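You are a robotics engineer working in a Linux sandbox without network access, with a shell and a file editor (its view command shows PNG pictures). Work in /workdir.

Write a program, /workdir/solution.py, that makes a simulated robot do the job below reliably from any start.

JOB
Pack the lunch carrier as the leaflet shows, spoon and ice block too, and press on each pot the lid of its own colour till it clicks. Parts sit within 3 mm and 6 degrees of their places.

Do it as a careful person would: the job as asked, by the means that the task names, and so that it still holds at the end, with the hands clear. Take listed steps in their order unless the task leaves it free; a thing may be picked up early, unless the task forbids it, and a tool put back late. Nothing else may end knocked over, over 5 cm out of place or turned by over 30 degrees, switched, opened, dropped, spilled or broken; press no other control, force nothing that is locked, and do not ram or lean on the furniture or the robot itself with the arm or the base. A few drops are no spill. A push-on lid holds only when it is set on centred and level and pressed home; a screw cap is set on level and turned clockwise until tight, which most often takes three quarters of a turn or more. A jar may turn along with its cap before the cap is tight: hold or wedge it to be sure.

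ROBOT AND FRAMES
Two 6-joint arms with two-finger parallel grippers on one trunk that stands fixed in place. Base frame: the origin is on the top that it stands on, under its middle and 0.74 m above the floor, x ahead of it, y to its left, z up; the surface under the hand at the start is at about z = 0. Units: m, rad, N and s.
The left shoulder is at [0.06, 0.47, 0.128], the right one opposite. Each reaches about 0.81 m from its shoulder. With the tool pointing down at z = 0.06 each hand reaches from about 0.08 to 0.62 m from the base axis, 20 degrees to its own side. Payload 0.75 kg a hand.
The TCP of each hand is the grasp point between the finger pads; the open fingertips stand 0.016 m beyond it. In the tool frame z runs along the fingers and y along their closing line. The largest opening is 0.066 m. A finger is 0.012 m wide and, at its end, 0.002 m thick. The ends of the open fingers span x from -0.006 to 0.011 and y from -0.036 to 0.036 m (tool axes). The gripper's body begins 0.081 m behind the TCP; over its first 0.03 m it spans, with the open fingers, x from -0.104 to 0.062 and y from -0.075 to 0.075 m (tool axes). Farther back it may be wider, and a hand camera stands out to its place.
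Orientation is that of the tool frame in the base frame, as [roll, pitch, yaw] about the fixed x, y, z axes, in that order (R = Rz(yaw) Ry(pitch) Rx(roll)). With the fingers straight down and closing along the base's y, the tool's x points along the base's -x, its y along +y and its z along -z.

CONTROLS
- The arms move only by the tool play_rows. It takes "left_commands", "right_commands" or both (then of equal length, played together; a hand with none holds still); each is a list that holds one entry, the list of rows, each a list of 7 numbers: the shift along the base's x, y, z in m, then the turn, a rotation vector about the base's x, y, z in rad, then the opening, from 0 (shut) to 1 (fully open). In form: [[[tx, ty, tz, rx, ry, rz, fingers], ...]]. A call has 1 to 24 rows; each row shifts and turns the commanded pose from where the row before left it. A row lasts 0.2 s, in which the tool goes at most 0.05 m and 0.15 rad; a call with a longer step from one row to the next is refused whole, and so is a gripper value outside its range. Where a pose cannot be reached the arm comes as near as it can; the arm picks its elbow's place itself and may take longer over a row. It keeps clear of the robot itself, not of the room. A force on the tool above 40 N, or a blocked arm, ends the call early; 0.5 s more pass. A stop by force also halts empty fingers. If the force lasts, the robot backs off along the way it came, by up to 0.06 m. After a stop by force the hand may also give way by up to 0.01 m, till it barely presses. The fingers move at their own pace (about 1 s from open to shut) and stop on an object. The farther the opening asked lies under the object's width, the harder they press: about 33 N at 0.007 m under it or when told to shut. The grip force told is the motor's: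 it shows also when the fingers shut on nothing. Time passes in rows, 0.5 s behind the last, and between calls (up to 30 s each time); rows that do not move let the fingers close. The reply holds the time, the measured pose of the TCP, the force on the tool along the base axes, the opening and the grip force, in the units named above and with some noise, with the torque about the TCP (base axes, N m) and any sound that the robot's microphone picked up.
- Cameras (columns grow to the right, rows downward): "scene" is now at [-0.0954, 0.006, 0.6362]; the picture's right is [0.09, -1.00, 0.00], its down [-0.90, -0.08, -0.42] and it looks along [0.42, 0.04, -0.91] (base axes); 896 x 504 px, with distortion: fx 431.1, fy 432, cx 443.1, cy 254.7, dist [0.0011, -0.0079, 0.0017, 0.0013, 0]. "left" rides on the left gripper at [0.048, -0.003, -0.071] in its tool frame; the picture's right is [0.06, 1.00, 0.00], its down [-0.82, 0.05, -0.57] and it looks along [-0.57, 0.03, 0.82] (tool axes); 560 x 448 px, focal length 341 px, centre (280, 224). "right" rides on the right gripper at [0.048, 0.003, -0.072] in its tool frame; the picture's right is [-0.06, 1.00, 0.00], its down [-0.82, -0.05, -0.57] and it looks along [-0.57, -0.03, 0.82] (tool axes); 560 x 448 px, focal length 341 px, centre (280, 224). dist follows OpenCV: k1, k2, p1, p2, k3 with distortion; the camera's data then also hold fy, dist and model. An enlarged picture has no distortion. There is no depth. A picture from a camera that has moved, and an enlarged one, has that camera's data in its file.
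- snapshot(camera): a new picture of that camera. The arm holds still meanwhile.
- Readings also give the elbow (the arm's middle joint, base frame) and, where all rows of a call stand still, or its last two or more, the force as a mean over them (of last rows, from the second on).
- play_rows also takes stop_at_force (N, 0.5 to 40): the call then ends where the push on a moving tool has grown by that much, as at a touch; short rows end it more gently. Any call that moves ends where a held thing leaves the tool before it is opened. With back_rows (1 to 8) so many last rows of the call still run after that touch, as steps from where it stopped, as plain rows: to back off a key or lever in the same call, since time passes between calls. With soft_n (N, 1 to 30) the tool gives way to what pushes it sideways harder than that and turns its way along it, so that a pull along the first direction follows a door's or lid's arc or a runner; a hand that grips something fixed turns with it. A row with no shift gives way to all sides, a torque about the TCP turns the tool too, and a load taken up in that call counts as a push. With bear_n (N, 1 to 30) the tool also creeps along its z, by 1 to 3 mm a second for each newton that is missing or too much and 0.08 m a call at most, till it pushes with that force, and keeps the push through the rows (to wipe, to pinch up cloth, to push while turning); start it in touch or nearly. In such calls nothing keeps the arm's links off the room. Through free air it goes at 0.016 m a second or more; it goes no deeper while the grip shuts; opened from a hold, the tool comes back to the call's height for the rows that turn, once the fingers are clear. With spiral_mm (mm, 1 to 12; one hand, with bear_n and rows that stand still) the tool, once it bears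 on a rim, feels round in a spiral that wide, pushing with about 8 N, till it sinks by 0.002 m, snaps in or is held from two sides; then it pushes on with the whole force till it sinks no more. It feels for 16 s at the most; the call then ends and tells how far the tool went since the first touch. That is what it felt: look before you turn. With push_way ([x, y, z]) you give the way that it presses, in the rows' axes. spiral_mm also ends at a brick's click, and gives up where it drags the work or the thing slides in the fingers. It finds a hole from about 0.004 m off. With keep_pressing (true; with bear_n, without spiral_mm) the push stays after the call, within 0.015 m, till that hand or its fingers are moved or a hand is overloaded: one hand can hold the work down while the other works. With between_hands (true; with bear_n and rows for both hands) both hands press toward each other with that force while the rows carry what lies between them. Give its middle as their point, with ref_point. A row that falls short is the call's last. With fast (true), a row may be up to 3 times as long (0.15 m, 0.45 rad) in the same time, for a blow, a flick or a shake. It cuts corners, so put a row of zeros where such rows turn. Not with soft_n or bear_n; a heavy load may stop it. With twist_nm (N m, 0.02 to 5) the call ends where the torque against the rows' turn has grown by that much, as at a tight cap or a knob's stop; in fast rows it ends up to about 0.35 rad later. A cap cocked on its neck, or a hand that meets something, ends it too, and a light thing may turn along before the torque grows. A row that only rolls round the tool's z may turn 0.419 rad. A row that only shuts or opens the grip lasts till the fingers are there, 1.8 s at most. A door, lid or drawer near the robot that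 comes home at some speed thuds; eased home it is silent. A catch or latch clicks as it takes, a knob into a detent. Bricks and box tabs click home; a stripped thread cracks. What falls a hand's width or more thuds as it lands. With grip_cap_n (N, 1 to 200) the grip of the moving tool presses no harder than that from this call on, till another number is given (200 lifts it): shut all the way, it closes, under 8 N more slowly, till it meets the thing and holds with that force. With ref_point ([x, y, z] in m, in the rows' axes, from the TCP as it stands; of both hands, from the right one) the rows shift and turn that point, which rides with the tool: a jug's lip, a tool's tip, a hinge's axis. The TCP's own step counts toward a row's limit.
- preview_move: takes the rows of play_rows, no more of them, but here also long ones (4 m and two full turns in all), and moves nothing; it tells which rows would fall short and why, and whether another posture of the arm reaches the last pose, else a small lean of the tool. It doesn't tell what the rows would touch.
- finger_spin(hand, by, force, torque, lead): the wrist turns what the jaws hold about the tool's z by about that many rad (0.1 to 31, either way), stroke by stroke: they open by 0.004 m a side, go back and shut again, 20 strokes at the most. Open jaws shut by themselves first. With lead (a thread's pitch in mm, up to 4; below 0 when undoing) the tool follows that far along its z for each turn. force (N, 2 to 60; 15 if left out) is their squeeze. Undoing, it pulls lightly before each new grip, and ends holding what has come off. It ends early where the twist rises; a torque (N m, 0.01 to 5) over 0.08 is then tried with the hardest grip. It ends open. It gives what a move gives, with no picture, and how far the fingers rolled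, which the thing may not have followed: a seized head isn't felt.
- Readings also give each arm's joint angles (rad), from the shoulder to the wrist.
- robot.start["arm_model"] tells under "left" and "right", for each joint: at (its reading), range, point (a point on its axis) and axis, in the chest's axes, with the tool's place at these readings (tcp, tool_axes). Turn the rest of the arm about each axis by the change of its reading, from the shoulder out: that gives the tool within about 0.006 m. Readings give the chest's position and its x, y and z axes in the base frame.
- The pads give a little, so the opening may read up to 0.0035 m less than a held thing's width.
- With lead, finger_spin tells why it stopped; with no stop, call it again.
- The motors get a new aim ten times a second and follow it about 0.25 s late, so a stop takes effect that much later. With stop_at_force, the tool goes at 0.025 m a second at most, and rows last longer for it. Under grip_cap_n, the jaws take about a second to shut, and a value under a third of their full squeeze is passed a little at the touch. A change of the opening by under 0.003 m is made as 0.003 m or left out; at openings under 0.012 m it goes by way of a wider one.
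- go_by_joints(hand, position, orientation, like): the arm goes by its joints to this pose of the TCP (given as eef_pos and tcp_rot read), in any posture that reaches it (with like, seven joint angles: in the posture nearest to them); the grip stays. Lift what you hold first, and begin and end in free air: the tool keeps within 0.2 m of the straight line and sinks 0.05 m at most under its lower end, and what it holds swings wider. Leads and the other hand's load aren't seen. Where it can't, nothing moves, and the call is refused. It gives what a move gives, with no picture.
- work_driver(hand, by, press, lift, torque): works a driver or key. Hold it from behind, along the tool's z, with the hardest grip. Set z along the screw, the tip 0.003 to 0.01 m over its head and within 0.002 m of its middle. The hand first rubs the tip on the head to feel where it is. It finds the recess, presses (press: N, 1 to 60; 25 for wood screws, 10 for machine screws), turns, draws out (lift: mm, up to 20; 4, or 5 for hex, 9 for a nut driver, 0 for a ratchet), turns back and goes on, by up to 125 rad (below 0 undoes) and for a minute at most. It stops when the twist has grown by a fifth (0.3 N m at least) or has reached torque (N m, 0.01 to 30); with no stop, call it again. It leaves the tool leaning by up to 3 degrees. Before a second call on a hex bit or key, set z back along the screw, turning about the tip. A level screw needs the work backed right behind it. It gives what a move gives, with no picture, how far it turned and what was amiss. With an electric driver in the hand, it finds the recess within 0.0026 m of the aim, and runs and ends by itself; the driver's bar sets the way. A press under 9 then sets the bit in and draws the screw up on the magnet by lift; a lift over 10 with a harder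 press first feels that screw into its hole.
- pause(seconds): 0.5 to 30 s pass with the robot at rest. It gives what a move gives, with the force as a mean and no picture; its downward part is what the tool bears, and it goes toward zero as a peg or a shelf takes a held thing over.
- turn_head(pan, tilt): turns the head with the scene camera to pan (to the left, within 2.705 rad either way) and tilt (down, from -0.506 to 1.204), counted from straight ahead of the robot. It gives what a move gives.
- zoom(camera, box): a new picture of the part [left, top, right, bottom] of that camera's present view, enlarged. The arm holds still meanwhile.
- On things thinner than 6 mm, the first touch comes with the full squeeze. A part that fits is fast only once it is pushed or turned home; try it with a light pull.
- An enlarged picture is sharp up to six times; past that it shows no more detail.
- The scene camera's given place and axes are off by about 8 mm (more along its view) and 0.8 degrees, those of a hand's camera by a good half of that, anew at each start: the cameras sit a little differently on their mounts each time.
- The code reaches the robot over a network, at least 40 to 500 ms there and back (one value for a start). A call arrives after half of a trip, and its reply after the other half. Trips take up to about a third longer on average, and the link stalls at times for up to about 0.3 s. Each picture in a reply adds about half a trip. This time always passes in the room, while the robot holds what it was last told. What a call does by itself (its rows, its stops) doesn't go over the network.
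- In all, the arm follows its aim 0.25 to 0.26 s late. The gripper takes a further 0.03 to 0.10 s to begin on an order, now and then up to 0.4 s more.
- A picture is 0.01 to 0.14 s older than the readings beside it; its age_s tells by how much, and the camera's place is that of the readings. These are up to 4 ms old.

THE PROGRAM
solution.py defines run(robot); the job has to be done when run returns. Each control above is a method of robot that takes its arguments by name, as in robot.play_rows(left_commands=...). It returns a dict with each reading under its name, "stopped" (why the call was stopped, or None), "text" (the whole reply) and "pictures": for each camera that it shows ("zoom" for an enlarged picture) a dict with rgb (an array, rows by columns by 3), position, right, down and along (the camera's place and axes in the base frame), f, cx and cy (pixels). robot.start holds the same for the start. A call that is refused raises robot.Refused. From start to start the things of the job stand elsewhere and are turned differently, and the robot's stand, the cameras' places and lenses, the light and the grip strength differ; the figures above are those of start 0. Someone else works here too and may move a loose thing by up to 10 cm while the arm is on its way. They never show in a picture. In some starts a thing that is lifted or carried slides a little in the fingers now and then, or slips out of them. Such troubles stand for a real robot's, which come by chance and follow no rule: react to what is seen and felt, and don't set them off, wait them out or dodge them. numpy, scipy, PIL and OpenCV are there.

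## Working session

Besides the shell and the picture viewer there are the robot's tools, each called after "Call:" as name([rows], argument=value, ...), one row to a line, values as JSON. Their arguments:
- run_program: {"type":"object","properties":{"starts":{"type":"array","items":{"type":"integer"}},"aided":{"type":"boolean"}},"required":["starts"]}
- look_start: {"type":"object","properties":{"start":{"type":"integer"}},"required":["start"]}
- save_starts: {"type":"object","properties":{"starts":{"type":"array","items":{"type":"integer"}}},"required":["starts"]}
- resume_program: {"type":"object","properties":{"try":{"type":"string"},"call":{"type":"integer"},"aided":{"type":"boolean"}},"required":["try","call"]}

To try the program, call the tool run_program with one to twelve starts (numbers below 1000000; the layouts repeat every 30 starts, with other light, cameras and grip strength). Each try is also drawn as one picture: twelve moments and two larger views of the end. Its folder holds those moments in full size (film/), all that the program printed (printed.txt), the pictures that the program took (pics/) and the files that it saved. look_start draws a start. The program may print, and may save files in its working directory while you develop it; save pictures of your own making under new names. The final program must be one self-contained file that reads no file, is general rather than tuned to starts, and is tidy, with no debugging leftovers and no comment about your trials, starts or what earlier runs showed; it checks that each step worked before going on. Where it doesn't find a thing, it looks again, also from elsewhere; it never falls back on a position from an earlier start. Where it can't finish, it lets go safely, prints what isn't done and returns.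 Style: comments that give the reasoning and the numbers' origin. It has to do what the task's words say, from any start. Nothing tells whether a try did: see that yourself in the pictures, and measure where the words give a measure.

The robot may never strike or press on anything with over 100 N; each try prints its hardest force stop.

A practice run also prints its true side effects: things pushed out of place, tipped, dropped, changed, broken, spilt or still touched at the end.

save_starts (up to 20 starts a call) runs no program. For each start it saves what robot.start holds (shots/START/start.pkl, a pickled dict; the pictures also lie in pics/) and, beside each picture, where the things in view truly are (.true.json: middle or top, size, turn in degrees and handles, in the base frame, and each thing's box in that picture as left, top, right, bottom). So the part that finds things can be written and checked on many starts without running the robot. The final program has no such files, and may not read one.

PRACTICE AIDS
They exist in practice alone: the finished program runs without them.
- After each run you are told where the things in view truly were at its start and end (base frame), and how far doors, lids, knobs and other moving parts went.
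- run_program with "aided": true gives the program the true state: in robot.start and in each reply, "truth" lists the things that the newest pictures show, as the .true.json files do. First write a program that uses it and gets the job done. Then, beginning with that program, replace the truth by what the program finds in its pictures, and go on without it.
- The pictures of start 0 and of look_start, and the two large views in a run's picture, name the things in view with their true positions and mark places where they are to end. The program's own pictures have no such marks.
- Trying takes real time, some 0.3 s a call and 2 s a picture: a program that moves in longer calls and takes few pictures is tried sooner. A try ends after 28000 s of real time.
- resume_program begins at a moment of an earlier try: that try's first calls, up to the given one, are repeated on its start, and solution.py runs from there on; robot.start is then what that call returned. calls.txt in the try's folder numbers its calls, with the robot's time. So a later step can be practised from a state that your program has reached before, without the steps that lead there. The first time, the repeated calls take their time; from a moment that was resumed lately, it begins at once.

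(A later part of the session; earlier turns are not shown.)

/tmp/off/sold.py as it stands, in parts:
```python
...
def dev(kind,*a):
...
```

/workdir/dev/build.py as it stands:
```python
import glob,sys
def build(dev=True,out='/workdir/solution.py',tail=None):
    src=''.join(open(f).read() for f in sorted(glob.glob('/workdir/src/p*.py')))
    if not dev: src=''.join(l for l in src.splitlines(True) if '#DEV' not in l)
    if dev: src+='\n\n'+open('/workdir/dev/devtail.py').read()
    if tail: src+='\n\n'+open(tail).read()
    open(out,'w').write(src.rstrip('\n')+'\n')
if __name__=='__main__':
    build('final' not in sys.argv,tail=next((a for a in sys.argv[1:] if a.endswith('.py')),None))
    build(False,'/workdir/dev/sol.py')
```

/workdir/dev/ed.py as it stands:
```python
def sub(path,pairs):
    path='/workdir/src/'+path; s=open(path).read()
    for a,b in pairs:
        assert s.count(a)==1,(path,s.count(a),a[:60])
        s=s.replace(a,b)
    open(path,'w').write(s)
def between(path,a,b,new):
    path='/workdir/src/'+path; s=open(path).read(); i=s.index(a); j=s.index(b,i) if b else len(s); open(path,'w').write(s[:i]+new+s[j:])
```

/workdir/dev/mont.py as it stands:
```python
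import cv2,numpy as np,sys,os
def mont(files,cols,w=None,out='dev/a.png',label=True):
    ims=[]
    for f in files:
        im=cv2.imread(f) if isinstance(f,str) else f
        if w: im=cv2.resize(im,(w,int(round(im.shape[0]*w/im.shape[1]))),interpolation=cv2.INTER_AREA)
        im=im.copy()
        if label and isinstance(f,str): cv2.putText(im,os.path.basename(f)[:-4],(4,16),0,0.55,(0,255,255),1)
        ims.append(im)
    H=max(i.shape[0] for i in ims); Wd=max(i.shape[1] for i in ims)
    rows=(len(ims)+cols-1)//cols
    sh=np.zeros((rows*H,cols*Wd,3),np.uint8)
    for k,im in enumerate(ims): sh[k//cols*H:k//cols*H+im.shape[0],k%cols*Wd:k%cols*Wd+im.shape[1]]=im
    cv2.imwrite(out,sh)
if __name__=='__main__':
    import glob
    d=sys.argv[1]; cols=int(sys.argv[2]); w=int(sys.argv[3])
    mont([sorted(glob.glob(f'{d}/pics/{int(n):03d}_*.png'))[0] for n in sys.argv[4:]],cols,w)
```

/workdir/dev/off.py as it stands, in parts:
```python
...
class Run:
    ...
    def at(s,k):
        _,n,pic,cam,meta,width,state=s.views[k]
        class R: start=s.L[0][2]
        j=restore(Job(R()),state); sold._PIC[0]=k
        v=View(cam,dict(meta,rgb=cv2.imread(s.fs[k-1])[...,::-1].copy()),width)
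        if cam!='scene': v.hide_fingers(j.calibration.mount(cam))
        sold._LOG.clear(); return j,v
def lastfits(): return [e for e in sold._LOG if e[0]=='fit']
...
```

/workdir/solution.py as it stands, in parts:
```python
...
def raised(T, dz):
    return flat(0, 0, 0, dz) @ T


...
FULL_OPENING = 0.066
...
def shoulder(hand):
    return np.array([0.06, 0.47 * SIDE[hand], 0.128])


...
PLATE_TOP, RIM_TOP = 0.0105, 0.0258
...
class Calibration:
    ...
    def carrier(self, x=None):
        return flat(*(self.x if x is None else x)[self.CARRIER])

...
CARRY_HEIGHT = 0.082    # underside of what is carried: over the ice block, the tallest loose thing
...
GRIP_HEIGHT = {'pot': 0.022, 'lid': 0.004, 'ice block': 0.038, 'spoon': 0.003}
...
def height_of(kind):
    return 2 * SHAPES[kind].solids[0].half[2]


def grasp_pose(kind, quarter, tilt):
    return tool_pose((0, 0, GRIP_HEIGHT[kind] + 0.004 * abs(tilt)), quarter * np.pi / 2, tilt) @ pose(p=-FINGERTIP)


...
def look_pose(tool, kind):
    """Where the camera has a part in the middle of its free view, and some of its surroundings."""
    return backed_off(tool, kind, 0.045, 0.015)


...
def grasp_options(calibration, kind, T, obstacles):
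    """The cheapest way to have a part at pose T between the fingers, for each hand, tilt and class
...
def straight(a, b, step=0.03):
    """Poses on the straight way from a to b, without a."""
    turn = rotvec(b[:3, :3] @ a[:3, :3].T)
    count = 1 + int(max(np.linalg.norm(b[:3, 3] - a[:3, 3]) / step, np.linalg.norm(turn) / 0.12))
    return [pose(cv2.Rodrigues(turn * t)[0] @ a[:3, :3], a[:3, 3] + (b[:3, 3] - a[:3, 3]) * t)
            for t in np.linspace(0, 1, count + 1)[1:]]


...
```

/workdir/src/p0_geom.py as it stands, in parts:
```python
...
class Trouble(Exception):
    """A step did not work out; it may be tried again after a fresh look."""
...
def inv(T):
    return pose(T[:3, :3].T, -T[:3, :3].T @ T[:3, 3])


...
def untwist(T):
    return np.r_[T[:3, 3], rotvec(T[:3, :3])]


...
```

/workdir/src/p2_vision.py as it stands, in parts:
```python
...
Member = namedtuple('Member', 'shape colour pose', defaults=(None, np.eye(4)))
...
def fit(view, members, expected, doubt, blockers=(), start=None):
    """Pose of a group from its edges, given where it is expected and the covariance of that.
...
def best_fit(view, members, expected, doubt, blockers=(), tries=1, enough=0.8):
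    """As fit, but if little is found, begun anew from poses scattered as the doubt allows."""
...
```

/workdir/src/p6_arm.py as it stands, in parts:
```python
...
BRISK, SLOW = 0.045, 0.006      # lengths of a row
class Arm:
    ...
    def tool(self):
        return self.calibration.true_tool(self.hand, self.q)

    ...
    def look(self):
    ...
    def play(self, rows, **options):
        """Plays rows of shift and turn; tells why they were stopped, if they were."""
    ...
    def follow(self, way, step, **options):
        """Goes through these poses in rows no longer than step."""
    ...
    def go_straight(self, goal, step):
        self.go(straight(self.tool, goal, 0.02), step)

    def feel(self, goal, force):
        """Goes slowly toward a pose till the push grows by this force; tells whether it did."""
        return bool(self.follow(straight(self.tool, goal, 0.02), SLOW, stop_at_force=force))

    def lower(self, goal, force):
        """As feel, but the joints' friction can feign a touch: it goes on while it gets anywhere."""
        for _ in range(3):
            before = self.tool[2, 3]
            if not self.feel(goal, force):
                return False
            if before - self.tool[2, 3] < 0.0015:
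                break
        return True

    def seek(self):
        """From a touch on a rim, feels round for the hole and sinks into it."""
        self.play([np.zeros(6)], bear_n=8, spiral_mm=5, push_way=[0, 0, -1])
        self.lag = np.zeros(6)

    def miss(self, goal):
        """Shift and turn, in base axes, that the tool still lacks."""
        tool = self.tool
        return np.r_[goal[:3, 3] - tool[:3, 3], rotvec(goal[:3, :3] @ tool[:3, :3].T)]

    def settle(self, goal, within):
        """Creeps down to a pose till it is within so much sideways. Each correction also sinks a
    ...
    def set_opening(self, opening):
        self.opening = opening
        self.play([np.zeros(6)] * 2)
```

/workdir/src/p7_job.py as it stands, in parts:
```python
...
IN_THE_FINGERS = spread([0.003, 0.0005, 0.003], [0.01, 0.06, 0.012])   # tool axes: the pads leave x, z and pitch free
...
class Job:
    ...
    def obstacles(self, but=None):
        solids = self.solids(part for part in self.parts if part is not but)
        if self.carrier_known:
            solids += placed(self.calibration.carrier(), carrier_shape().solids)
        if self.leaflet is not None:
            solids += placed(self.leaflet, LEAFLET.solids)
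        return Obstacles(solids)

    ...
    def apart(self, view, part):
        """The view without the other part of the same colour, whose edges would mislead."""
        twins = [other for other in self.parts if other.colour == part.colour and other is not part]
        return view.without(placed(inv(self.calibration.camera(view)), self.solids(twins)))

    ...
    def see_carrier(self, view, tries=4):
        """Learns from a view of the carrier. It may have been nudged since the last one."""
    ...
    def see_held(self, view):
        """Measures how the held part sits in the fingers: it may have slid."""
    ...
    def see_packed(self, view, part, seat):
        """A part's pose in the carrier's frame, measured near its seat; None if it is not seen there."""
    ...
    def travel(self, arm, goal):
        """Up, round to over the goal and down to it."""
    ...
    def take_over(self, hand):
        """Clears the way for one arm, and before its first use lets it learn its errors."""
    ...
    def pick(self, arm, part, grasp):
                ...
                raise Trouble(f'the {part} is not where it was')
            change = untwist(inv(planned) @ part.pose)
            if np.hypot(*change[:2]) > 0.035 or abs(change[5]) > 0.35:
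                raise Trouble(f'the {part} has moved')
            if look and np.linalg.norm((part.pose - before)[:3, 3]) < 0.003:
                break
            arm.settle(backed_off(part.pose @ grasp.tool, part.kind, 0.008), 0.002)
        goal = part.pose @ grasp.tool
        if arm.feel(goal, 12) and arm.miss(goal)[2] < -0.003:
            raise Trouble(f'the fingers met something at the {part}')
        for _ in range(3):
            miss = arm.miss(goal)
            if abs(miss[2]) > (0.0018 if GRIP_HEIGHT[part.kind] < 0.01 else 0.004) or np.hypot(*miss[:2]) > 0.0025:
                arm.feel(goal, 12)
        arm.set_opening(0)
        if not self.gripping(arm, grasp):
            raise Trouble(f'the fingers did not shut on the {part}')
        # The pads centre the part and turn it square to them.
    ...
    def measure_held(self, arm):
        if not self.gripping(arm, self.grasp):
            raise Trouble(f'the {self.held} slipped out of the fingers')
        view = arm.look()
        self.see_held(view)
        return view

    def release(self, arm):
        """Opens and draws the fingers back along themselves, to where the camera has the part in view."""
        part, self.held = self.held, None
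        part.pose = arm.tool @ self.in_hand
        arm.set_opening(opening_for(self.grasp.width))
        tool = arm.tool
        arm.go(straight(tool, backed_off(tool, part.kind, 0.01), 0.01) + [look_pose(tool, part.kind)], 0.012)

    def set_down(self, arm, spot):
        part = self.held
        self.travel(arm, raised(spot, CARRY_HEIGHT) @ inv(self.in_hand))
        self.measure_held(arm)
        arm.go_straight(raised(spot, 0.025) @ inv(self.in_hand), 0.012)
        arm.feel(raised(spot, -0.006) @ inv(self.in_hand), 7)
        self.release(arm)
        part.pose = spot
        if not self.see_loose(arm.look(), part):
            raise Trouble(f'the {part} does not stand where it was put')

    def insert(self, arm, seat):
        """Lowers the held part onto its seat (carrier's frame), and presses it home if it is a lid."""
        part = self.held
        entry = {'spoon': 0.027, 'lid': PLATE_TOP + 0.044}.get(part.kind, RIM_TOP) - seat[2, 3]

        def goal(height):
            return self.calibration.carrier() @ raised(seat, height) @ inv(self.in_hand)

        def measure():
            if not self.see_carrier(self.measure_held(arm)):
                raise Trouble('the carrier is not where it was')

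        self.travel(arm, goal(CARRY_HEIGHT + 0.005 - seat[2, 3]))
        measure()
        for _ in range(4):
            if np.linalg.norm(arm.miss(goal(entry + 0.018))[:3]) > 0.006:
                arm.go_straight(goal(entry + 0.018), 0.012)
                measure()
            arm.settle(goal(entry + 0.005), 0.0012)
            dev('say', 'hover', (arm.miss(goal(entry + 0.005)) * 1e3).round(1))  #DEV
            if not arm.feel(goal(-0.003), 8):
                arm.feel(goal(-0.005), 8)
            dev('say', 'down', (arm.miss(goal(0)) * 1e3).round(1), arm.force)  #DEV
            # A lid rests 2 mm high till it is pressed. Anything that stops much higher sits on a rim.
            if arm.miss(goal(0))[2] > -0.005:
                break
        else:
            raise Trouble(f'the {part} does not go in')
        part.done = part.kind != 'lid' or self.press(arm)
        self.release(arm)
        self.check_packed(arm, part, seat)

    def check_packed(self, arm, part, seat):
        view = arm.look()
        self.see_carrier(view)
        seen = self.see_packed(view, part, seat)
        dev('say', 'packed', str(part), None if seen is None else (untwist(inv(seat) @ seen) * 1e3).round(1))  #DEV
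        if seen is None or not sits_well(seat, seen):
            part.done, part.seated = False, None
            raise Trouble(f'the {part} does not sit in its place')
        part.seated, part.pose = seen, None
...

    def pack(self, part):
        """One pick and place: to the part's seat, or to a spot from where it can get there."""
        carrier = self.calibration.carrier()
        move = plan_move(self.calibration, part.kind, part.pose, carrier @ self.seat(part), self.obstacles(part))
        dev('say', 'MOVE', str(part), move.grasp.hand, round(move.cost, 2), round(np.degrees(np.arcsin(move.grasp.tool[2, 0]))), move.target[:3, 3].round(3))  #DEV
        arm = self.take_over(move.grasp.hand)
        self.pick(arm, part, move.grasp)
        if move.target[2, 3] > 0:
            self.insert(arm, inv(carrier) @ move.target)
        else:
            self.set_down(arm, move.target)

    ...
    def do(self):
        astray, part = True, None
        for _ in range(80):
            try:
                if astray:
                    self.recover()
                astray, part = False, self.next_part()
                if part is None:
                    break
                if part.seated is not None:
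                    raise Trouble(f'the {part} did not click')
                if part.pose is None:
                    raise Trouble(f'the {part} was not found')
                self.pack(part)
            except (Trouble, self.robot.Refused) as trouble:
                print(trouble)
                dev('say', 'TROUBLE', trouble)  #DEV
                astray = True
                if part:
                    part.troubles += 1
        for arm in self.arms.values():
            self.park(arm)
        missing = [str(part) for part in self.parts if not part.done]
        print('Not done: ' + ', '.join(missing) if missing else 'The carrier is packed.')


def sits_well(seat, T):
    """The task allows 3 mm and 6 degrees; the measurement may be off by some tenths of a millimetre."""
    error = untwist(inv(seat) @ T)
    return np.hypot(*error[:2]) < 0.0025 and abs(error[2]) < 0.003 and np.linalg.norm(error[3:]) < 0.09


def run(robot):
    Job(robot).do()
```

```bash
cd /workdir; python - <<'EOF'
import sys; sys.path.insert(0,'dev')
from ed import *
between('p7_job.py','        members = [Member(part.shape, part.colour)]\n        for widen in (1, 5):','    def see_packed(','''        members, before, doubt = [Member(part.shape, part.colour)], inv(mount) @ self.in_hand, to_part @ IN_THE_FINGERS @ to_part.T
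        found = fit(view, members, before, doubt * 0.03)
        for widen, enough in ((1, 0.9), (6, 0.65)):
            if found.share < enough:
                slid = best_fit(self.apart(view, part), members, before, doubt * widen, tries=2 * widen, enough=0.85)
                slid = fit(view, members, slid.pose, doubt * 0.03)
                found = slid if slid.count > 1.05 * found.count else found
        dev('fit', 'held ' + str(part), view, members, found, [], before)  #DEV
        if found.share < 0.55 or found.count < 30:
            raise Trouble(f'the {part} is not seen in the fingers')
        self.in_hand = mount @ found.pose

''')
EOF
cat > /tmp/t2.py <<'EOF'
import sys; sys.path.insert(0,'/workdir/dev')
from off import *
for name in ('010_start4','010_start1'):
    r=Run(name); out=[]; last=(-9,None)
    for k,fs in r.fits.items():
        h=[e for e in fs if e[2].startswith('held')]
        if h:
            j,v=r.at(k)
            if k-last[0]<=1 or (k-last[0]==2 and r.views[k-1][3]=='scene'): j.in_hand=last[1]
            try: j.see_held(v)
            except Trouble: pass
            last=k,j.in_hand
            f=lastfits()[-1]; d=untwist(inv(f[8])@f[7]); o=untwist(inv(h[-1][7])@f[7]); out.append(f'{k}{j.held.kind[0]} {f[5]:.2f} {np.linalg.norm(d[:3])*1e3:.1f}/{np.linalg.norm(d[3:])*1e3:.0f} o{np.linalg.norm(o[:3])*1e3:.1f}')
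    print(' | '.join(out))
EOF
python /tmp/t2.py
```

```text
8p 0.94 0.1/4 o0.2 | 9p 0.94 0.6/6 o0.7 | 13p 0.94 0.3/10 o0.0 | 14p 0.93 0.0/1 o0.1 | 18p 0.91 1.1/11 o0.6 | 19p 0.98 0.3/10 o0.5 | 23p 0.94 0.3/11 o0.3 | 24p 0.90 0.4/5 o0.5 | 28p 0.98 0.6/6 o0.0 | 29p 0.93 0.1/1 o1.9 | 36l 0.67 0.4/1 o0.1 | 40l 0.75 2.0/11 o0.0 | 41l 0.90 0.1/1 o0.0 | 45l 0.83 0.9/40 o2.6 | 46l 0.90 0.1/3 o0.0 | 50l 0.77 0.3/2 o0.0 | 51l 0.91 0.3/6 o0.0 | 52l 0.73 0.2/3 o2.0 | 53l 0.74 0.1/1 o3.0 | 54l 0.75 0.1/4 o5.4 | 56l 0.96 0.1/1 o0.2 | 60l 0.75 0.2/0 o0.0 | 61l 0.95 0.1/1 o0.0 | 75l 0.78 0.7/2 o0.1 | 76l 0.76 0.3/5 o0.7 | 82l 0.99 0.9/18 o0.0 | 86l 0.78 0.1/4 o0.3 | 92l 0.99 0.3/9 o0.0 | 96l 0.80 0.3/2 o0.1 | 102l 0.99 0.2/1 o0.0 | 106s 1.00 0.4/7 o1.1 | 107s 0.95 0.3/4 o1.2 | 111i 0.95 0.7/2 o0.3 | 112i 0.91 0.1/4 o0.5 | 118i 1.00 0.2/1 o0.1 | 122i 0.91 0.6/13 o0.0 | 123i 0.96 0.2/2 o0.3
8p 0.98 2.4/22 o0.0 | 9p 0.98 0.1/2 o0.1 | 16p 0.96 0.3/1 o0.2 | 20p 0.94 1.2/15 o0.0 | 21p 0.95 1.5/16 o0.0 | 25p 0.98 3.5/10 o0.0 | 29p 0.70 1.0/4 o0.1 | 30p 0.75 0.1/3 o0.1 | 34p 0.93 1.3/7 o0.4 | 35p 0.95 0.4/3 o0.3 | 39p 1.00 1.4/10 o0.0 | 46p 0.95 1.6/19 o0.0 | 47p 0.97 0.0/0 o0.1 | 51l 0.97 8.2/34 o0.0 | 55l 0.87 0.3/2 o1.1 | 56l 0.83 0.4/1 o0.1 | 60l 0.96 0.5/6 o0.1 | 61l 0.95 0.1/3 o0.5 | 62l 0.97 0.2/2 o0.0 | 63l 0.96 0.1/6 o0.0 | 64l 0.96 0.1/8 o0.0 | 66l 0.83 0.4/8 o0.1 | 70l 0.88 0.8/7 o0.4 | 71l 0.92 0.0/0 o0.0 | 75l 0.87 1.8/34 o0.0 | 76l 0.92 0.1/8 o0.8 | 95l 0.83 0.3/5 o0.1 | 101l 1.00 0.6/7 o0.0 | 105l 0.94 0.1/5 o0.1 | 111l 1.00 0.1/1 o0.0 | 115l 0.95 0.2/3 o0.1 | 121l 1.00 0.1/1 o0.0 | 125s 1.00 2.5/50 o0.0 | 126s 1.00 0.1/1 o0.5 | 130i 1.00 4.4/29 o0.0 | 131i 0.99 0.1/1 o0.1
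```

```bash
cd /workdir; python - <<'EOF'
import sys; sys.path.insert(0,'dev')
from ed import *
between('p6_arm.py','    def feel(self, goal, force):','    def seek(self):','''    def feel(self, goal, force):
        """Goes slowly toward a pose till the push grows by this force."""
        self.follow(straight(self.tool, goal, 0.02), SLOW, stop_at_force=force)

    def lower(self, goal, force):
        """Feels its way down for as long as it gets on: friction can hold it up or feign a touch."""
        for _ in range(4):
            before = self.tool[2, 3]
            self.feel(goal, force)
            if self.miss(goal)[2] > -0.0015 or before - self.tool[2, 3] < 0.001:
                break

''')
sub('p7_job.py',[('''        if arm.feel(goal, 12) and arm.miss(goal)[2] < -0.003:
            raise''','''        arm.lower(goal, 12)
        if arm.miss(goal)[2] < -0.005:
            raise'''),('arm.feel(raised(spot, -0.006) @ inv(self.in_hand), 7)','arm.lower(raised(spot, -0.005) @ inv(self.in_hand), 7)')])
between('p7_job.py','    def insert(self, arm, seat):','    def pack(self, part):','''    def insert(self, arm, seat):
        """Lowers the held part onto its seat (carrier's frame), and presses it home if it is a lid."""
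        part, snaps = self.held, arm.snaps
        entry = {'spoon': 0.027, 'lid': PLATE_TOP + 0.044}.get(part.kind, RIM_TOP) - seat[2, 3]

        def goal(height):
            return self.calibration.carrier() @ raised(seat, height) @ inv(self.in_hand)

        def measure():
            if not self.see_carrier(self.measure_held(arm)):
                raise Trouble('the carrier is not where it was')

        def is_in():
            """A lid rests 2 mm high till it is pressed. Anything much higher sits on a rim."""
            dev('say', 'down', (arm.miss(goal(0)) * 1e3).round(1), arm.force)  #DEV
            return arm.miss(goal(0))[2] > -0.004 or (part.kind == 'lid' and arm.snaps > snaps)

        self.travel(arm, goal(CARRY_HEIGHT + 0.005 - seat[2, 3]))
        measure()
        for _ in range(3):
            if np.linalg.norm(arm.miss(goal(entry + 0.018))[:3]) > 0.006:
                arm.go_straight(goal(entry + 0.018), 0.012)
                measure()
            arm.settle(goal(entry + 0.005), 0.0012)
            dev('say', 'hover', (arm.miss(goal(entry + 0.005)) * 1e3).round(1))  #DEV
            arm.lower(goal(-0.003), 8)
            if not is_in():
                arm.seek()
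            if is_in():
                break
        else:
            raise Trouble(f'the {part} does not go in')
        part.done = part.kind != 'lid' or arm.snaps > snaps or self.press(arm)
        self.release(arm)
        self.check_packed(arm, part)

    def check_packed(self, arm, part):
        view, seat = arm.look(), self.seat(part)
        self.see_carrier(view)
        seen = self.see_packed(view, part, seat)
        dev('say', 'packed', str(part), None if seen is None else (untwist(inv(seat) @ seen) * 1e3).round(1))  #DEV
        if seen is None or not sits_well(part.kind, seat, seen):
            part.done, part.seated = False, None
            raise Trouble(f'the {part} does not sit in its place')
        part.seated, part.pose = seat, None

    def press(self, arm):
        """Pushes down, some 4 N more each time, till the lid snaps; tells whether it did. The arm
        yields like a spring, the softer the farther it reaches out."""
        reach = np.linalg.norm(arm.tool[:2, 3] - shoulder(arm.hand)[:2])
        step, snaps, top, pushed = np.array([0, 0, -0.0105 * reach ** 2, 0, 0, 0]), arm.snaps, arm.tool[2, 3], 0
        while arm.snaps == snaps and pushed < 16 and arm.force[2] < 35 and top - arm.tool[2, 3] < 0.008:
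            pushed = 0 if arm.play([step / 2, step / 2, 0 * step]) else pushed + 1
            dev('say', 'press', round((top - arm.tool[2, 3]) * 1e3, 1), arm.force, arm.width, arm.snaps - snaps)  #DEV
            if not pushed:
                break
        if pushed:
            arm.play([-step * pushed / 3] * 3)
        return arm.snaps > snaps

    def press_on(self, lid):
        """Presses home, with the shut fingertips, a lid that lies on its pot."""
        top = self.calibration.carrier() @ raised(lid.seated, height_of('lid') - GRIP_HEIGHT['lid'])
        options = grasp_options(self.calibration, 'lid', top, self.obstacles(lid))
        if not options:
            raise Trouble(f'no arm reaches the {lid}')
        (hand, tilt, _), (_, quarter) = min(options.items(), key=lambda option: option[1])
        arm, goal = self.take_over(hand), top @ grasp_pose('lid', quarter, tilt)
        arm.opening = FULL_OPENING
        self.travel(arm, look_pose(goal, 'lid'))
        self.check_packed(arm, lid)
        goal = self.calibration.carrier() @ raised(lid.seated, height_of('lid') - GRIP_HEIGHT['lid']) @ grasp_pose('lid', quarter, tilt)
        arm.set_opening(0)
        arm.settle(raised(goal, 0.008), 0.003)
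        snaps = arm.snaps
        arm.lower(raised(goal, -0.003), 8)
        lid.done = arm.snaps > snaps or self.press(arm)
        arm.go_straight(look_pose(goal, 'lid'), 0.012)
        arm.set_opening(FULL_OPENING)
        self.check_packed(arm, lid)
        if not lid.done:
            raise Trouble(f'the {lid} did not click')

''')
sub('p7_job.py',[('''                if part.seated is not None:
                    raise Trouble(f'the {part} did not click')
                if part.pose is None:
                    raise Trouble(f'the {part} was not found')
                self.pack(part)
''','''                dev('mark', str(part))  #DEV
                if part.seated is not None:
                    self.press_on(part)
                elif part.pose is not None:
                    self.pack(part)
                else:
                    raise Trouble(f'the {part} was not found')
'''),('''                astray = True
                if part:''','''                dev('mark', 'trouble')  #DEV
                astray = True
                if part:''')])
between('p7_job.py','def sits_well(','def run(robot)','''def sits_well(kind, seat, T):
    """The task allows 3 mm and 6 degrees. The spoon can lie anywhere along its cradles; a part that
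    is down in a well cannot be that far off, so there the limit only leaves room for the measurement."""
    error = untwist(inv(seat) @ T)
    return np.hypot(*error[:2]) < (0.0025 if kind == 'spoon' else 0.004) and abs(error[2]) < 0.0045 and np.linalg.norm(error[3:]) < 0.1


''')
EOF
python dev/build.py; python -m pyflakes solution.py 2>/dev/null | head
```

```text
(no output)
```

Call:
run_program(starts=[1,2,3,5,6,7], aided=true)

```text
start 1: the program ran to its end; ended at 857 s after 406 calls; force stops 0; side effects: none; picture: runs/012_start1/film.png
truly, at the start (base frame, m): lunch carrier middle [0.352, -0.116, 0.014], turned -99.0 degrees; carrot pot middle [0.102, -0.049, 0.022], turned -108.0 degrees; pea pot middle [0.328, 0.194, 0.022], turned 123.0 degrees; plum pot middle [0.31, 0.278, 0.022], turned 163.0 degrees; mango pot middle [0.427, 0.104, 0.022], turned -102.0 degrees; beetroot pot middle [0.496, 0.193, 0.022], turned 73.0 degrees; ice block middle [0.131, 0.027, 0.032], turned -179.0 degrees; feeding spoon middle [0.427, -0.444, 0.006], turned 65.0 degrees; orange pot lid middle [0.091, -0.317, 0.007], turned -43.0 degrees; green pot lid middle [0.138, -0.202, 0.007], turned -156.0 degrees; purple pot lid middle [0.21, -0.478, 0.007], turned -108.0 degrees; yellow pot lid middle [0.313, -0.329, 0.007], turned 27.0 degrees; red pot lid middle [0.415, -0.321, 0.007], turned -109.0 degrees; leaflet middle [0.599, -0.118, 0.133], turned -87.0 degrees
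truly, at the end (base frame, m): lunch carrier middle [0.352, -0.116, 0.014], turned -98.0 degrees; carrot pot middle [0.423, -0.046, 0.032], turned 82.0 degrees; pea pot middle [0.411, -0.125, 0.032], turned 82.0 degrees; plum pot middle [0.399, -0.205, 0.032], turned -8.0 degrees; mango pot middle [0.344, -0.035, 0.032], turned 171.0 degrees; beetroot pot middle [0.332, -0.114, 0.032], turned -98.0 degrees; ice block middle [0.32, -0.193, 0.042], turned 81.0 degrees; feeding spoon middle [0.269, -0.1, 0.025], turned -99.0 degrees; orange pot lid middle [0.423, -0.046, 0.052], turned 82.0 degrees; green pot lid middle [0.411, -0.125, 0.052], turned 171.0 degrees; purple pot lid middle [0.399, -0.205, 0.052], turned -98.0 degrees; yellow pot lid middle [0.344, -0.035, 0.052], turned 82.0 degrees; red pot lid middle [0.332, -0.114, 0.052], turned -98.0 degrees
the green lid is not where it was
the pink spoon does not sit in its place
no arm has room to take it there
no arm has room to take it there
Not done: pink spoon
real 659 cpu 36 pics 86

start 2: the program ran to its end; ended at 724 s after 420 calls; force stops 0; side effects: none; picture: runs/012_start2/film.png
truly, at the start (base frame, m): lunch carrier middle [0.304, 0.052, 0.014], turned -99.0 degrees; carrot pot middle [0.302, 0.351, 0.022], turned -116.0 degrees; pea pot middle [0.112, 0.039, 0.022], turned -16.0 degrees; plum pot middle [0.119, 0.272, 0.022], turned 113.0 degrees; mango pot middle [0.391, 0.468, 0.022], turned 32.0 degrees; beetroot pot middle [0.316, 0.258, 0.022], turned 53.0 degrees; ice block middle [0.231, 0.44, 0.032], turned -145.0 degrees; feeding spoon middle [0.261, -0.304, 0.006], turned 36.0 degrees; orange pot lid middle [0.253, -0.149, 0.007], turned -14.0 degrees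; green pot lid middle [0.116, 0.134, 0.007], turned -102.0 degrees; purple pot lid middle [0.419, -0.226, 0.007], turned -52.0 degrees; yellow pot lid middle [0.066, -0.297, 0.007], turned -111.0 degrees; red pot lid middle [0.108, -0.124, 0.007], turned -61.0 degrees; leaflet middle [0.548, 0.076, 0.133], turned -91.0 degrees
truly, at the end (base frame, m): lunch carrier middle [0.3, 0.06, 0.014], turned -98.0 degrees; carrot pot middle [0.369, 0.131, 0.039], turned -98.0 degrees; pea pot middle [0.36, 0.053, 0.032], turned -98.0 degrees; plum pot middle [0.35, -0.027, 0.032], turned -98.0 degrees; mango pot middle [0.292, 0.143, 0.032], turned -98.0 degrees; beetroot pot middle [0.281, 0.062, 0.032], turned -8.0 degrees; ice block middle [0.27, -0.016, 0.042], turned 82.0 degrees; feeding spoon middle [0.219, 0.076, 0.025], turned -98.0 degrees; orange pot lid middle [0.376, 0.13, 0.057], turned 82.0 degrees; green pot lid middle [0.36, 0.053, 0.052], turned 172.0 degrees; purple pot lid middle [0.35, -0.027, 0.052], turned -98.0 degrees; yellow pot lid middle [0.292, 0.143, 0.052], turned -99.0 degrees; red pot lid middle [0.281, 0.062, 0.052], turned -98.0 degrees
the carrier is not where it was
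The carrier is packed.
real 593 cpu 30 pics 88

start 3: the program ran to its end; ended at 622 s after 361 calls; force stops 0; side effects: none; picture: runs/012_start3/film.png
truly, at the start (base frame, m): lunch carrier middle [0.306, -0.1, 0.014], turned -90.0 degrees; carrot pot middle [0.308, 0.126, 0.022], turned -113.0 degrees; pea pot middle [0.311, 0.226, 0.022], turned -146.0 degrees; plum pot middle [0.104, 0.093, 0.022], turned -121.0 degrees; mango pot middle [0.396, 0.281, 0.022], turned 120.0 degrees; beetroot pot middle [0.111, -0.152, 0.022], turned 138.0 degrees; ice block middle [0.173, 0.285, 0.032], turned 33.0 degrees; feeding spoon middle [0.394, -0.549, 0.006], turned 22.0 degrees; orange pot lid middle [0.327, -0.324, 0.007], turned 100.0 degrees; green pot lid middle [0.057, -0.283, 0.007], turned -17.0 degrees; purple pot lid middle [0.167, -0.302, 0.007], turned -95.0 degrees; yellow pot lid middle [0.235, -0.523, 0.007], turned 105.0 degrees; red pot lid middle [0.479, -0.387, 0.007], turned -67.0 degrees; leaflet middle [0.524, -0.098, 0.133], turned -90.0 degrees
truly, at the end (base frame, m): lunch carrier middle [0.306, -0.099, 0.014], turned -90.0 degrees; carrot pot middle [0.367, -0.02, 0.032], turned 180.0 degrees; pea pot middle [0.368, -0.098, 0.032], turned -180.0 degrees; plum pot middle [0.367, -0.18, 0.032], turned -180.0 degrees; mango pot middle [0.287, -0.02, 0.032], turned 90.0 degrees; beetroot pot middle [0.288, -0.1, 0.032], turned -180.0 degrees; ice block middle [0.287, -0.18, 0.042], turned -90.0 degrees; feeding spoon middle [0.223, -0.093, 0.024], turned -90.0 degrees; orange pot lid middle [0.367, -0.02, 0.052], turned 180.0 degrees; green pot lid middle [0.368, -0.098, 0.052], turned 0.0 degrees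; purple pot lid middle [0.167, -0.302, 0.007], turned -95.0 degrees; yellow pot lid middle [0.287, -0.02, 0.052], turned -180.0 degrees; red pot lid middle [0.288, -0.1, 0.052], turned 90.0 degrees
the purple lid is not where it was
the purple lid is not where it was
the purple lid is not where it was
Not done: purple lid
real 481 cpu 25 pics 80

start 5: the program ran to its end; ended at 872 s after 436 calls; force stops 0; side effects: none; picture: runs/012_start5/film.png
truly, at the start (base frame, m): lunch carrier middle [0.306, 0.0, 0.014], turned -90.0 degrees; carrot pot middle [0.091, 0.288, 0.022], turned -121.0 degrees; pea pot middle [0.369, 0.419, 0.022], turned 115.0 degrees; plum pot middle [0.313, 0.176, 0.022], turned 161.0 degrees; mango pot middle [0.411, 0.302, 0.022], turned 39.0 degrees; beetroot pot middle [0.177, 0.372, 0.022], turned 148.0 degrees; ice block middle [0.453, 0.157, 0.032], turned -123.0 degrees; feeding spoon middle [0.42, -0.396, 0.006], turned -126.0 degrees; orange pot lid middle [0.268, -0.194, 0.007], turned 100.0 degrees; green pot lid middle [0.391, -0.249, 0.007], turned 42.0 degrees; purple pot lid middle [0.309, -0.342, 0.007], turned 180.0 degrees; yellow pot lid middle [0.143, -0.163, 0.007], turned -73.0 degrees; red pot lid middle [0.046, -0.328, 0.007], turned -76.0 degrees; leaflet middle [0.6, -0.052, 0.133], turned -91.0 degrees
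truly, at the end (base frame, m): lunch carrier middle [0.305, 0.003, 0.014], turned -91.0 degrees; carrot pot middle [0.366, 0.082, 0.032], turned -91.0 degrees; pea pot middle [0.365, 0.003, 0.032], turned -1.0 degrees; plum pot middle [0.364, -0.078, 0.032], turned 179.0 degrees; mango pot middle [0.287, 0.083, 0.032], turned -1.0 degrees; beetroot pot middle [0.286, 0.003, 0.032], turned 179.0 degrees; ice block middle [0.286, -0.076, 0.042], turned 89.0 degrees; feeding spoon middle [0.222, 0.009, 0.024], turned -91.0 degrees; orange pot lid middle [0.366, 0.082, 0.052], turned 179.0 degrees; green pot lid middle [0.384, -0.271, 0.007], turned 30.0 degrees; purple pot lid middle [0.364, -0.078, 0.052], turned -91.0 degrees; yellow pot lid middle [0.264, -0.182, 0.007], turned -90.0 degrees; red pot lid middle [0.286, 0.003, 0.052], turned -91.0 degrees
the carrier is not where it was
the carrier is not where it was
the carrier is not where it was
the carrier is not where it was
the carrier is not where it was
the carrier is not where it was
Not done: green lid, yellow lid
real 683 cpu 15 pics 95

start 6: the program ran to its end; ended at 600 s after 339 calls; force stops 0; side effects: none; picture: runs/012_start6/film.png
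truly, at the start (base frame, m): lunch carrier middle [0.349, 0.028, 0.014], turned 78.0 degrees; carrot pot middle [0.222, 0.243, 0.022], turned -51.0 degrees; pea pot middle [0.056, 0.116, 0.022], turned 31.0 degrees; plum pot middle [0.384, 0.3, 0.022], turned -81.0 degrees; mango pot middle [0.134, -0.009, 0.022], turned -50.0 degrees; beetroot pot middle [0.536, 0.293, 0.022], turned -15.0 degrees; ice block middle [0.197, 0.409, 0.032], turned 85.0 degrees; feeding spoon middle [0.441, -0.327, 0.006], turned 118.0 degrees; orange pot lid middle [0.308, -0.181, 0.007], turned 54.0 degrees; green pot lid middle [0.126, -0.201, 0.007], turned 5.0 degrees; purple pot lid middle [0.322, -0.289, 0.007], turned -88.0 degrees; yellow pot lid middle [0.249, -0.376, 0.007], turned -153.0 degrees; red pot lid middle [0.149, -0.1, 0.007], turned -136.0 degrees; leaflet middle [0.609, 0.007, 0.133], turned -89.0 degrees
truly, at the end (base frame, m): lunch carrier middle [0.349, 0.028, 0.014], turned 78.0 degrees; carrot pot middle [0.272, -0.038, 0.032], turned -102.0 degrees; pea pot middle [0.289, 0.041, 0.032], turned -102.0 degrees; plum pot middle [0.306, 0.119, 0.032], turned -102.0 degrees; mango pot middle [0.35, -0.055, 0.032], turned -12.0 degrees; beetroot pot middle [0.367, 0.025, 0.032], turned -12.0 degrees; ice block middle [0.384, 0.104, 0.042], turned 78.0 degrees; feeding spoon middle [0.124, -0.058, 0.006], turned 90.0 degrees; orange pot lid middle [0.272, -0.038, 0.052], turned 78.0 degrees; green pot lid middle [0.289, 0.041, 0.052], turned -12.0 degrees; purple pot lid middle [0.306, 0.119, 0.052], turned -12.0 degrees; yellow pot lid middle [0.35, -0.055, 0.052], turned -102.0 degrees; red pot lid middle [0.367, 0.025, 0.052], turned -102.0 degrees
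the pink spoon is not where it was
the pink spoon is not where it was
the pink spoon has moved
Not done: pink spoon
real 468 cpu 22 pics 76

start 7: the program ran to its end; ended at 659 s after 397 calls; force stops 0; side effects: none; picture: runs/012_start7/film.png
truly, at the start (base frame, m): lunch carrier middle [0.336, -0.005, 0.014], turned 103.0 degrees; carrot pot middle [0.077, 0.275, 0.022], turned -82.0 degrees; pea pot middle [0.21, 0.36, 0.022], turned -158.0 degrees; plum pot middle [0.367, 0.324, 0.022], turned 176.0 degrees; mango pot middle [0.288, 0.328, 0.022], turned 3.0 degrees; beetroot pot middle [0.564, 0.289, 0.022], turned -169.0 degrees; ice block middle [0.16, 0.046, 0.032], turned 92.0 degrees; feeding spoon middle [0.303, -0.452, 0.006], turned -51.0 degrees; orange pot lid middle [0.523, -0.353, 0.007], turned 65.0 degrees; green pot lid middle [0.111, -0.171, 0.007], turned 57.0 degrees; purple pot lid middle [0.143, -0.274, 0.007], turned 47.0 degrees; yellow pot lid middle [0.249, -0.293, 0.007], turned 178.0 degrees; red pot lid middle [0.093, -0.024, 0.007], turned -89.0 degrees; leaflet middle [0.585, -0.025, 0.133], turned -89.0 degrees
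truly, at the end (base frame, m): lunch carrier middle [0.333, 0.001, 0.014], turned 102.0 degrees; carrot pot middle [0.288, -0.09, 0.032], turned -168.0 degrees; pea pot middle [0.272, -0.012, 0.032], turned -168.0 degrees; plum pot middle [0.256, 0.067, 0.032], turned 102.0 degrees; mango pot middle [0.367, -0.075, 0.032], turned 12.0 degrees; beetroot pot middle [0.35, 0.006, 0.032], turned -168.0 degrees; ice block middle [0.335, 0.083, 0.042], turned 101.0 degrees; feeding spoon middle [0.416, 0.009, 0.024], turned 102.0 degrees; orange pot lid middle [0.288, -0.09, 0.052], turned -168.0 degrees; green pot lid middle [0.272, -0.012, 0.052], turned 102.0 degrees; purple pot lid middle [0.256, 0.067, 0.052], turned -168.0 degrees; yellow pot lid middle [0.367, -0.075, 0.052], turned -168.0 degrees; red pot lid middle [0.35, 0.006, 0.052], turned -168.0 degrees
the yellow pot is not where it was
the carrier is not where it was
the carrier is not where it was
the carrier is not where it was
The carrier is packed.
real 522 cpu 20 pics 91
```

```bash
cd /workdir; for s in 1 2 3 5 6 7; do echo == $s; grep -n "TROUBLE\|held thing\|thud" runs/012_start$s/dev.txt | cut -c1-110; done
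```

```text
== 1
389:[229] TROUBLE the green lid is not where it was
693:[377] TROUBLE the pink spoon does not sit in its place
697:[380] TROUBLE no arm has room to take it there
700:[382] TROUBLE no arm has room to take it there
== 2
478:[259] TROUBLE the carrier is not where it was
== 3
385:[210] TROUBLE the purple lid is not where it was
399:[221] TROUBLE the purple lid is not where it was
412:[231] TROUBLE the purple lid is not where it was
== 5
312:[174] TROUBLE the carrier is not where it was
350:[198] TROUBLE the carrier is not where it was
388:[222] TROUBLE the carrier is not where it was
510:[280] TROUBLE the carrier is not where it was
551:[308] TROUBLE the carrier is not where it was
588:[332] TROUBLE the carrier is not where it was
== 6
551:[292] TROUBLE the pink spoon is not where it was
563:[303] TROUBLE the pink spoon is not where it was
575:[314] TROUBLE the pink spoon has moved
== 7
133:[72] TROUBLE the yellow pot is not where it was
153:[85] TROUBLE the carrier is not where it was
576:[313] TROUBLE the carrier is not where it was
612:[337] TROUBLE the carrier is not where it was
```

```bash
cd /workdir; grep -n "TRUE\|MOVE\|TROUBLE" runs/012_start2/dev.txt | cut -c1-100 | grep -v "TRUE .* lid\|TRUE ice\|TRUE feed" | sed -n 1,70p | grep "carrier\|carrot\|MOVE\|TROUBLE"
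```

```text
9:[5] MOVE orange pot left 0.25 0 [0.379 0.116 0.01 ]
27:[21]   TRUE carrot pot [ 302  352   22 -116    0]
29:[22]   TRUE carrot pot [ 302  352  102 -116    1]
31:[23]   TRUE carrot pot [384 121 101 -99   1]
35:[25]   TRUE carrot pot [380 121  57 -99   8]
39:[27]   TRUE carrot pot [380 121  47 -99   9]
42:[28]   TRUE carrot pot [379 122  36 -99   9]
48:[30]   TRUE lunch carrier [303  55  14 -99   0]
49:[30]   TRUE carrot pot [377 124  34 -98   6]
52:[31]   TRUE lunch carrier [300  55  14 -98   0]
53:[31]   TRUE carrot pot [370 118  57 -99   7]
58:[33]   TRUE carrot pot [369 126  47 -98   7]
60:[34]   TRUE carrot pot [373 127  44 -98   6]
62:[35]   TRUE lunch carrier [300  56  14 -98   0]
63:[35]   TRUE carrot pot [372 127  45 -98   7]
65:[36]   TRUE carrot pot [375 127  47 -97   6]
68:[37]   TRUE carrot pot [373 126  46 -98   6]
72:[38]   TRUE lunch carrier [301  59  14 -99   0]
73:[38]   TRUE carrot pot [375 129  32 -99   1]
76:[39]   TRUE carrot pot [375 129  32 -99   0]
81:[41] MOVE green pot left 0.3 0 [0.364 0.042 0.01 ]
119:[62] MOVE purple pot left 0.92 15 [ 0.351 -0.037  0.01 ]
141:[77]   TRUE lunch carrier [301  58  14 -99   0]
153:[81] MOVE yellow pot left 0.27 0 [0.297 0.134 0.01 ]
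192:[103] MOVE red pot left 0.25 0 [0.285 0.057 0.01 ]
231:[125] MOVE orange lid right 0.04 0 [0.12 0.   0.  ]
267:[151] MOVE orange lid left 0.21 0 [0.377 0.123 0.045]
304:[177]   TRUE carrot pot [373 130  32 -99   0]
308:[178]   TRUE carrot pot [374 129  32 -99   0]
315:[180]   TRUE carrot pot [374 128  32 -99   0]
320:[183]   TRUE carrot pot [375 128  32 -99   0]
324:[184]   TRUE carrot pot [374 128  32 -99   0]
330:[187] MOVE green lid left 0.24 0 [0.364 0.044 0.045]
379:[212]   TRUE carrot pot [374 127  32 -99   0]
```

```bash
cd /workdir; sed -n 29,80p runs/012_start2/dev.txt | cut -c1-150 | grep -v "TEXT stopped"; sed -n 455,480p runs/012_start2/dev.txt | cut -c1-150
```

```text
[22]   TRUE carrot pot [ 302  352  102 -116    1]
[22]   mv l n10 dq [ 2 -9 -1  1 -1 -1] miss [0.8 0.4 2.7] [ -4 -10   2] F [-0.1 -0.8 -3.8] 
[23]   TRUE carrot pot [384 121 101 -99   1]
[23]   mv l n10 dq [  0 -15   3  -6   2  -1] miss [-1.5  0.1  6. ] [-11  -2   2] F [-5.5  5.1 -1.7] 
[24]   fit held orange pot pic8 0.72 n139 d [ 0.  -4.3  3.6] [-156    2   -1]
[24]   fit carrier pic8 1.00 n219 d [1.1 0.5 1. ] [ 0 -1  0]
[25]   TRUE carrot pot [380 121  57 -99   8]
[25]   mv l n5 dq [ 2 -6 -2 -5  1  6] miss [ 0.4 -0.3  3.1] [-8 -1 -3] F [-5.1  5.3 -0.8] 
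[26]   fit held orange pot pic9 0.72 n138 d [ 0. -0.  0.] [-1  0  0]
[26]   fit carrier pic9 0.99 n98 d [0.5 0.5 0.7] [-1  0  2]
[27]   TRUE carrot pot [380 121  47 -99   9]
[27]   mv l n3 dq [  2 -14  -2  -3   3   1] miss [ 0.9 -0.3  7.4] [-12  -7   2] F [ 0.4 -1.6  0.1] 
[27] hover [  0.9  -0.3   1.4 -11.5  -7.3   1.9]
[28]   TRUE carrot pot [379 122  36 -99   9]
[28]   mv l n6 dq [  1   7  25   1 -50   3] miss [  1.9  -1.  -11.1] [-12 -14   2] F [-2.7  2.9 -2.9] STOP
[29]   mv l n4 dq [  1   7  26   1 -53   5] miss [  2.3  -1.3 -11.3] [-14 -16   0] F [-2.7  2.2 -2.2] STOP
[29] down [  2.3  -1.3  -8.3 -13.8 -15.9  -0.4] [-2.7  2.2 -2.2]
[30]   TRUE lunch carrier [303  55  14 -99   0]
[30]   TRUE carrot pot [377 124  34 -98   6]
[30]   TEXT the left tool went since the first touch: [-0.002, 0.0027, -0.0018]
[30] down [  4.   -4.5  -6.2   5.2  -0.8 -21.2] [12.3 -8.1  5.8]
[31]   TRUE lunch carrier [300  55  14 -98   0]
[31]   TRUE carrot pot [370 118  57 -99   7]
[31]   mv l n4 dq [ 19  -5  -9   2 -16  30] miss [11.2  2.1  4.4] [-25 -22 -10] F [-4.9  3.3 -1.9] 
[32]   fit held orange pot pic10 0.69 n129 d [-0.  -0.5  0.5] [-12   0   0]
[32]   fit carrier pic10 0.04 n2 d [0.2 0.  0.1] [0 0 0]
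[32]   fit carrier pic10 0.99 n119 d [-2.9 -5.  -0.3] [ 0  0 25]
[33]   TRUE carrot pot [369 126  47 -98   7]
[33]   mv l n2 dq [  7  -9 -10   4  -1   0] miss [5.4 0.3 6.5] [-11 -16   6] F [ 5.9 -4.8  0. ] 
[34]   TRUE carrot pot [373 127  44 -98   6]
[34]   mv l n1 dq [-1  0 -9  4  4 -2] miss [ 1.3 -1.1  2.4] [-1 -7 -1] F [ 5.8 -5.2 -1.4] 
[35]   TRUE lunch carrier [300  56  14 -98   0]
[35]   TRUE carrot pot [372 127  45 -98   7]
[35]   mv l n1 dq [ 4 -1 -6 -1 -4 -3] miss [ 3.1 -0.9  2.1] [-9 -8  8] F [ 2.  -2.5 -4.3] 
[36]   TRUE carrot pot [375 127  47 -97   6]
[36]   mv l n1 dq [-1  3 -6 -1  3  3] miss [ 0.  -0.9 -0.1] [-1  2 -3] F [ 1.2 -2.3 -3.2] 
[36] hover [ 0.  -0.9  0.9 -0.6  2.1 -3.2]
[37]   TRUE carrot pot [373 126  46 -98   6]
[37]   mv l n7 dq [  2  31  23   0 -53   9] miss [  2.    0.  -22.2] [ 1  0 -2] F [-3.9  4.3 -1.4] STOP
[37] down [  2.    0.  -19.2   1.2  -0.2  -1.7] [-3.9  4.3 -1.4]
[38]   TRUE lunch carrier [301  59  14 -99   0]
[38]   TRUE carrot pot [375 129  32 -99   1]
[38]   TEXT the left tool went since the first touch: [0.0013, 0.0041, -0.0031]
[38] down [-0.3 -2.5 -4.   1.5 -9.2 16.4] [-13.1  10.4  11.4]
[39]   TRUE carrot pot [375 129  32 -99   0]
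[40]   mv l n8 dq [ -5 -27  -1  -6  18  20] miss [-4.3 -0.4 13.7] [-15  -3 -25] F [ 3.6 -2.7 -1.9] 
[41]   fit carrier pic11 0.61 n102 d [-2.8 -0.9  0.7] [ 0  0 -9]
[41]   fit packed orange pot pic11 0.97 n114 d [-0.3  3.7 -2. ] [-25  -4  -8]
[41] packed orange pot [ -0.3   3.7  -2.  -25.5  -3.6  -7.9]
[246] packed purple lid [-0.7  0.3  0.6  2.3 -6.2  3.1]
[246] MOVE yellow lid right 2.35 -22 [0.299 0.136 0.045]
[247]   mv r n17 dq [ -1  -5  50   8 -87  13] miss [ -2.   -1.  -15.3] [32 33  4] F [-2.4  3.4 -1.1] 
[248]   mv r n4 dq [ -1   3   4  -2 -13   7] miss [-0.1  0.7 -2.1] [ 7  2 -3] F [-1.2 -0.2  2.7] 
[249]   fit yellow lid pic54 1.00 n144 d [-1.8 -5.   0.8] [  1   0 -26]
[250]   mv r n9 dq [-1  6 -1  1  6 -6] miss [ 0.7 -1.2 -0.6] [-12  -4   3] F [-0.5 -0.4  2.1] 
[251]   mv r n1 dq [  0 -11   0   2   5   3] miss [-0.3 -0.   2. ] [ 7  2 -4] F [-1.1  1.   2.6] 
[252]   fit yellow lid pic55 1.00 n216 d [ 0.4  0.3 -0.4] [1 0 0]
[253]   mv r n4 dq [  4 -15   7  -3   0   8] miss [-0.1 -0.8  1.6] [12  0 -1] F [-0.3  0.2  3.1] 
[254]   TRUE yellow pot lid [  66 -296    7 -111    0]
[254] picked yellow lid 0.0554 [-0.4 -0.3  2.2  9.6 -0.1 -2.7]
[255]   TRUE yellow pot lid [  67 -298   87 -111    1]
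[255]   mv r n10 dq [  0  -5  -5  -1  -2 -10] miss [-0.6  2.3  1.8] [ 8  5 11] F [ 0.5  0.7 -3.4] 
[256]   TRUE yellow pot lid [298 135  82  -9   2]
[256]   mv r n16 dq [  5 -18   5  -1 -21  -2] miss [-1.2  4.4 11.6] [ 31 -15   5] F [-3.  -6.9 -1.3] 
[257]   fit held yellow lid pic56 0.69 n138 d [ 0.   0.2 -0.1] [ 1 -1 -1]
[257]   fit carrier pic56 0.41 n24 d [-0.7 -1.2  0.1] [-1  0  3]
[257]   fit carrier pic56 0.77 n48 d [-3.4  1.5  0.3] [-1  1  5]
[258]   TRUE yellow pot lid [299 143  79  -9   1]
[258]   mv r n1 dq [ 2 -3  6 -1 -2 -3] miss [-1.2 -0.  -0.1] [-1 -1  5] F [1.4 1.9 1.9] 
[259]   fit held yellow lid pic57 0.72 n145 d [0.  0.1 0. ] [ 2 -8 -1]
[259]   fit carrier pic57 0.56 n20 d [ 0.4 -0.2  0.3] [ 1 -1  2]
[259]   fit carrier pic57 0.60 n25 d [2.  0.5 0.6] [-1  1 16]
[259] TROUBLE the carrier is not where it was
[260]   TRUE yellow pot lid [299 143  76  -9   1]
[260]   mv r n1 dq [  0 -29  17  -3  -7   4] miss [ 0.5 -0.4 12.8] [16 -9 -5] F [-2.1 -5.7 -1. ] 
```

```bash
cd /workdir; awk 'NR>480' runs/012_start2/dev.txt | grep "MOVE\|carrot\|orange\|lunch\|fit carrier\|down" | cut -c1-120 | head -40; python dev/show.py 012_start2 3 520 8 9 11 56 57 53
```

```text
[261]   TRUE carrot pot [383 126  42 -99  45]
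[261]   TRUE orange pot lid [396 124  56  81  45]
[264]   fit carrier pic58 0.66 n92 d [ 3.5 -1.9  0.3] [-1  1 -3]
[272] MOVE yellow lid right 0.02 0 [0.12 0.06 0.  ]
[291] MOVE yellow lid left 0.19 0 [0.298 0.136 0.045]
[306]   fit carrier pic67 0.90 n163 d [-0.9  0.4 -0.2] [ 4 -4  0]
[308]   fit carrier pic68 0.90 n163 d [-0.1  0.3  0.2] [ 1 -2  0]
[312] down [ 0.8 -0.1 -6.7 -3.8 -0.6  3.4] [-0.9  1.3 -0.5]
[313]   TRUE lunch carrier [300  60  14 -98   0]
[313]   TRUE carrot pot [368 131  39 -98  23]
[313]   TRUE orange pot lid [376 129  57  82  23]
[313] down [ 2.8 -1.4 -1.5 15.5 -1.7 11.8] [-9.8  2.6 13.9]
[314]   TRUE carrot pot [368 130  39 -98  23]
[321]   fit carrier pic69 0.73 n190 d [-0.3 -1.4 -0.4] [-1  0 12]
[321] MOVE red lid right 0.36 -8 [0.284 0.058 0.045]
[336]   fit carrier pic72 0.73 n81 d [-0.9 -1.9 -0.4] [-1  2  2]
[338]   fit carrier pic73 0.70 n85 d [-0.2 -0.2 -0.1] [1 1 4]
[343] down [-0.4 -0.7 -1.4 -7.8  1.3  0.3] [ 0.5 -0.7  3.6]
[343] down [-0.4 -0.7 -1.4 -7.8  1.3  0.3] [ 0.5 -0.7  3.6]
[347]   TRUE carrot pot [368 131  39 -98  23]
[349]   TRUE orange pot lid [376 130  57  82  23]
[354]   fit carrier pic74 0.83 n132 d [-0.4 -0.2  0.2] [2 2 4]
[354] MOVE pink spoon right 0.05 0 [ 0.15 -0.09  0.  ]
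[371] MOVE pink spoon right 5.52 0 [0.218 0.049 0.018]
[390]   fit carrier pic81 0.61 n84 d [ 0.2 -0.6  0. ] [-1 -2  4]
[392]   fit carrier pic82 0.66 n90 d [-0.2  0.  -0. ] [1 0 1]
[395]   TRUE carrot pot [369 131  39 -98  23]
[395] down [-0.2  0.9 -2.6  0.8  1.5 -0.2] [-1.6 -4.2 -0.8]
[395] down [-0.2  0.9 -2.6  0.8  1.5 -0.2] [-1.6 -4.2 -0.8]
[398]   fit carrier pic83 0.82 n190 d [-0.4 -0.3  0.2] [-1  0  1]
[398] MOVE blue ice block left 0.15 0 [ 0.271 -0.021  0.01 ]
[411]   fit carrier pic86 0.76 n66 d [ 0.  -0.5 -0.5] [ 4  1 -2]
[413]   fit carrier pic87 0.91 n64 d [-0.4  0.2 -0.5] [1 0 1]
[416] down [ 0.3 -0.8  0.1  0.2  7.1 -5. ] [ 2.3 -5.7  5.3]
[416] down [ 0.3 -0.8  0.1  0.2  7.1 -5. ] [ 2.3 -5.7  5.3]
[419]   fit carrier pic88 0.71 n97 d [-0.1 -0.6 -0.4] [2 1 2]
```

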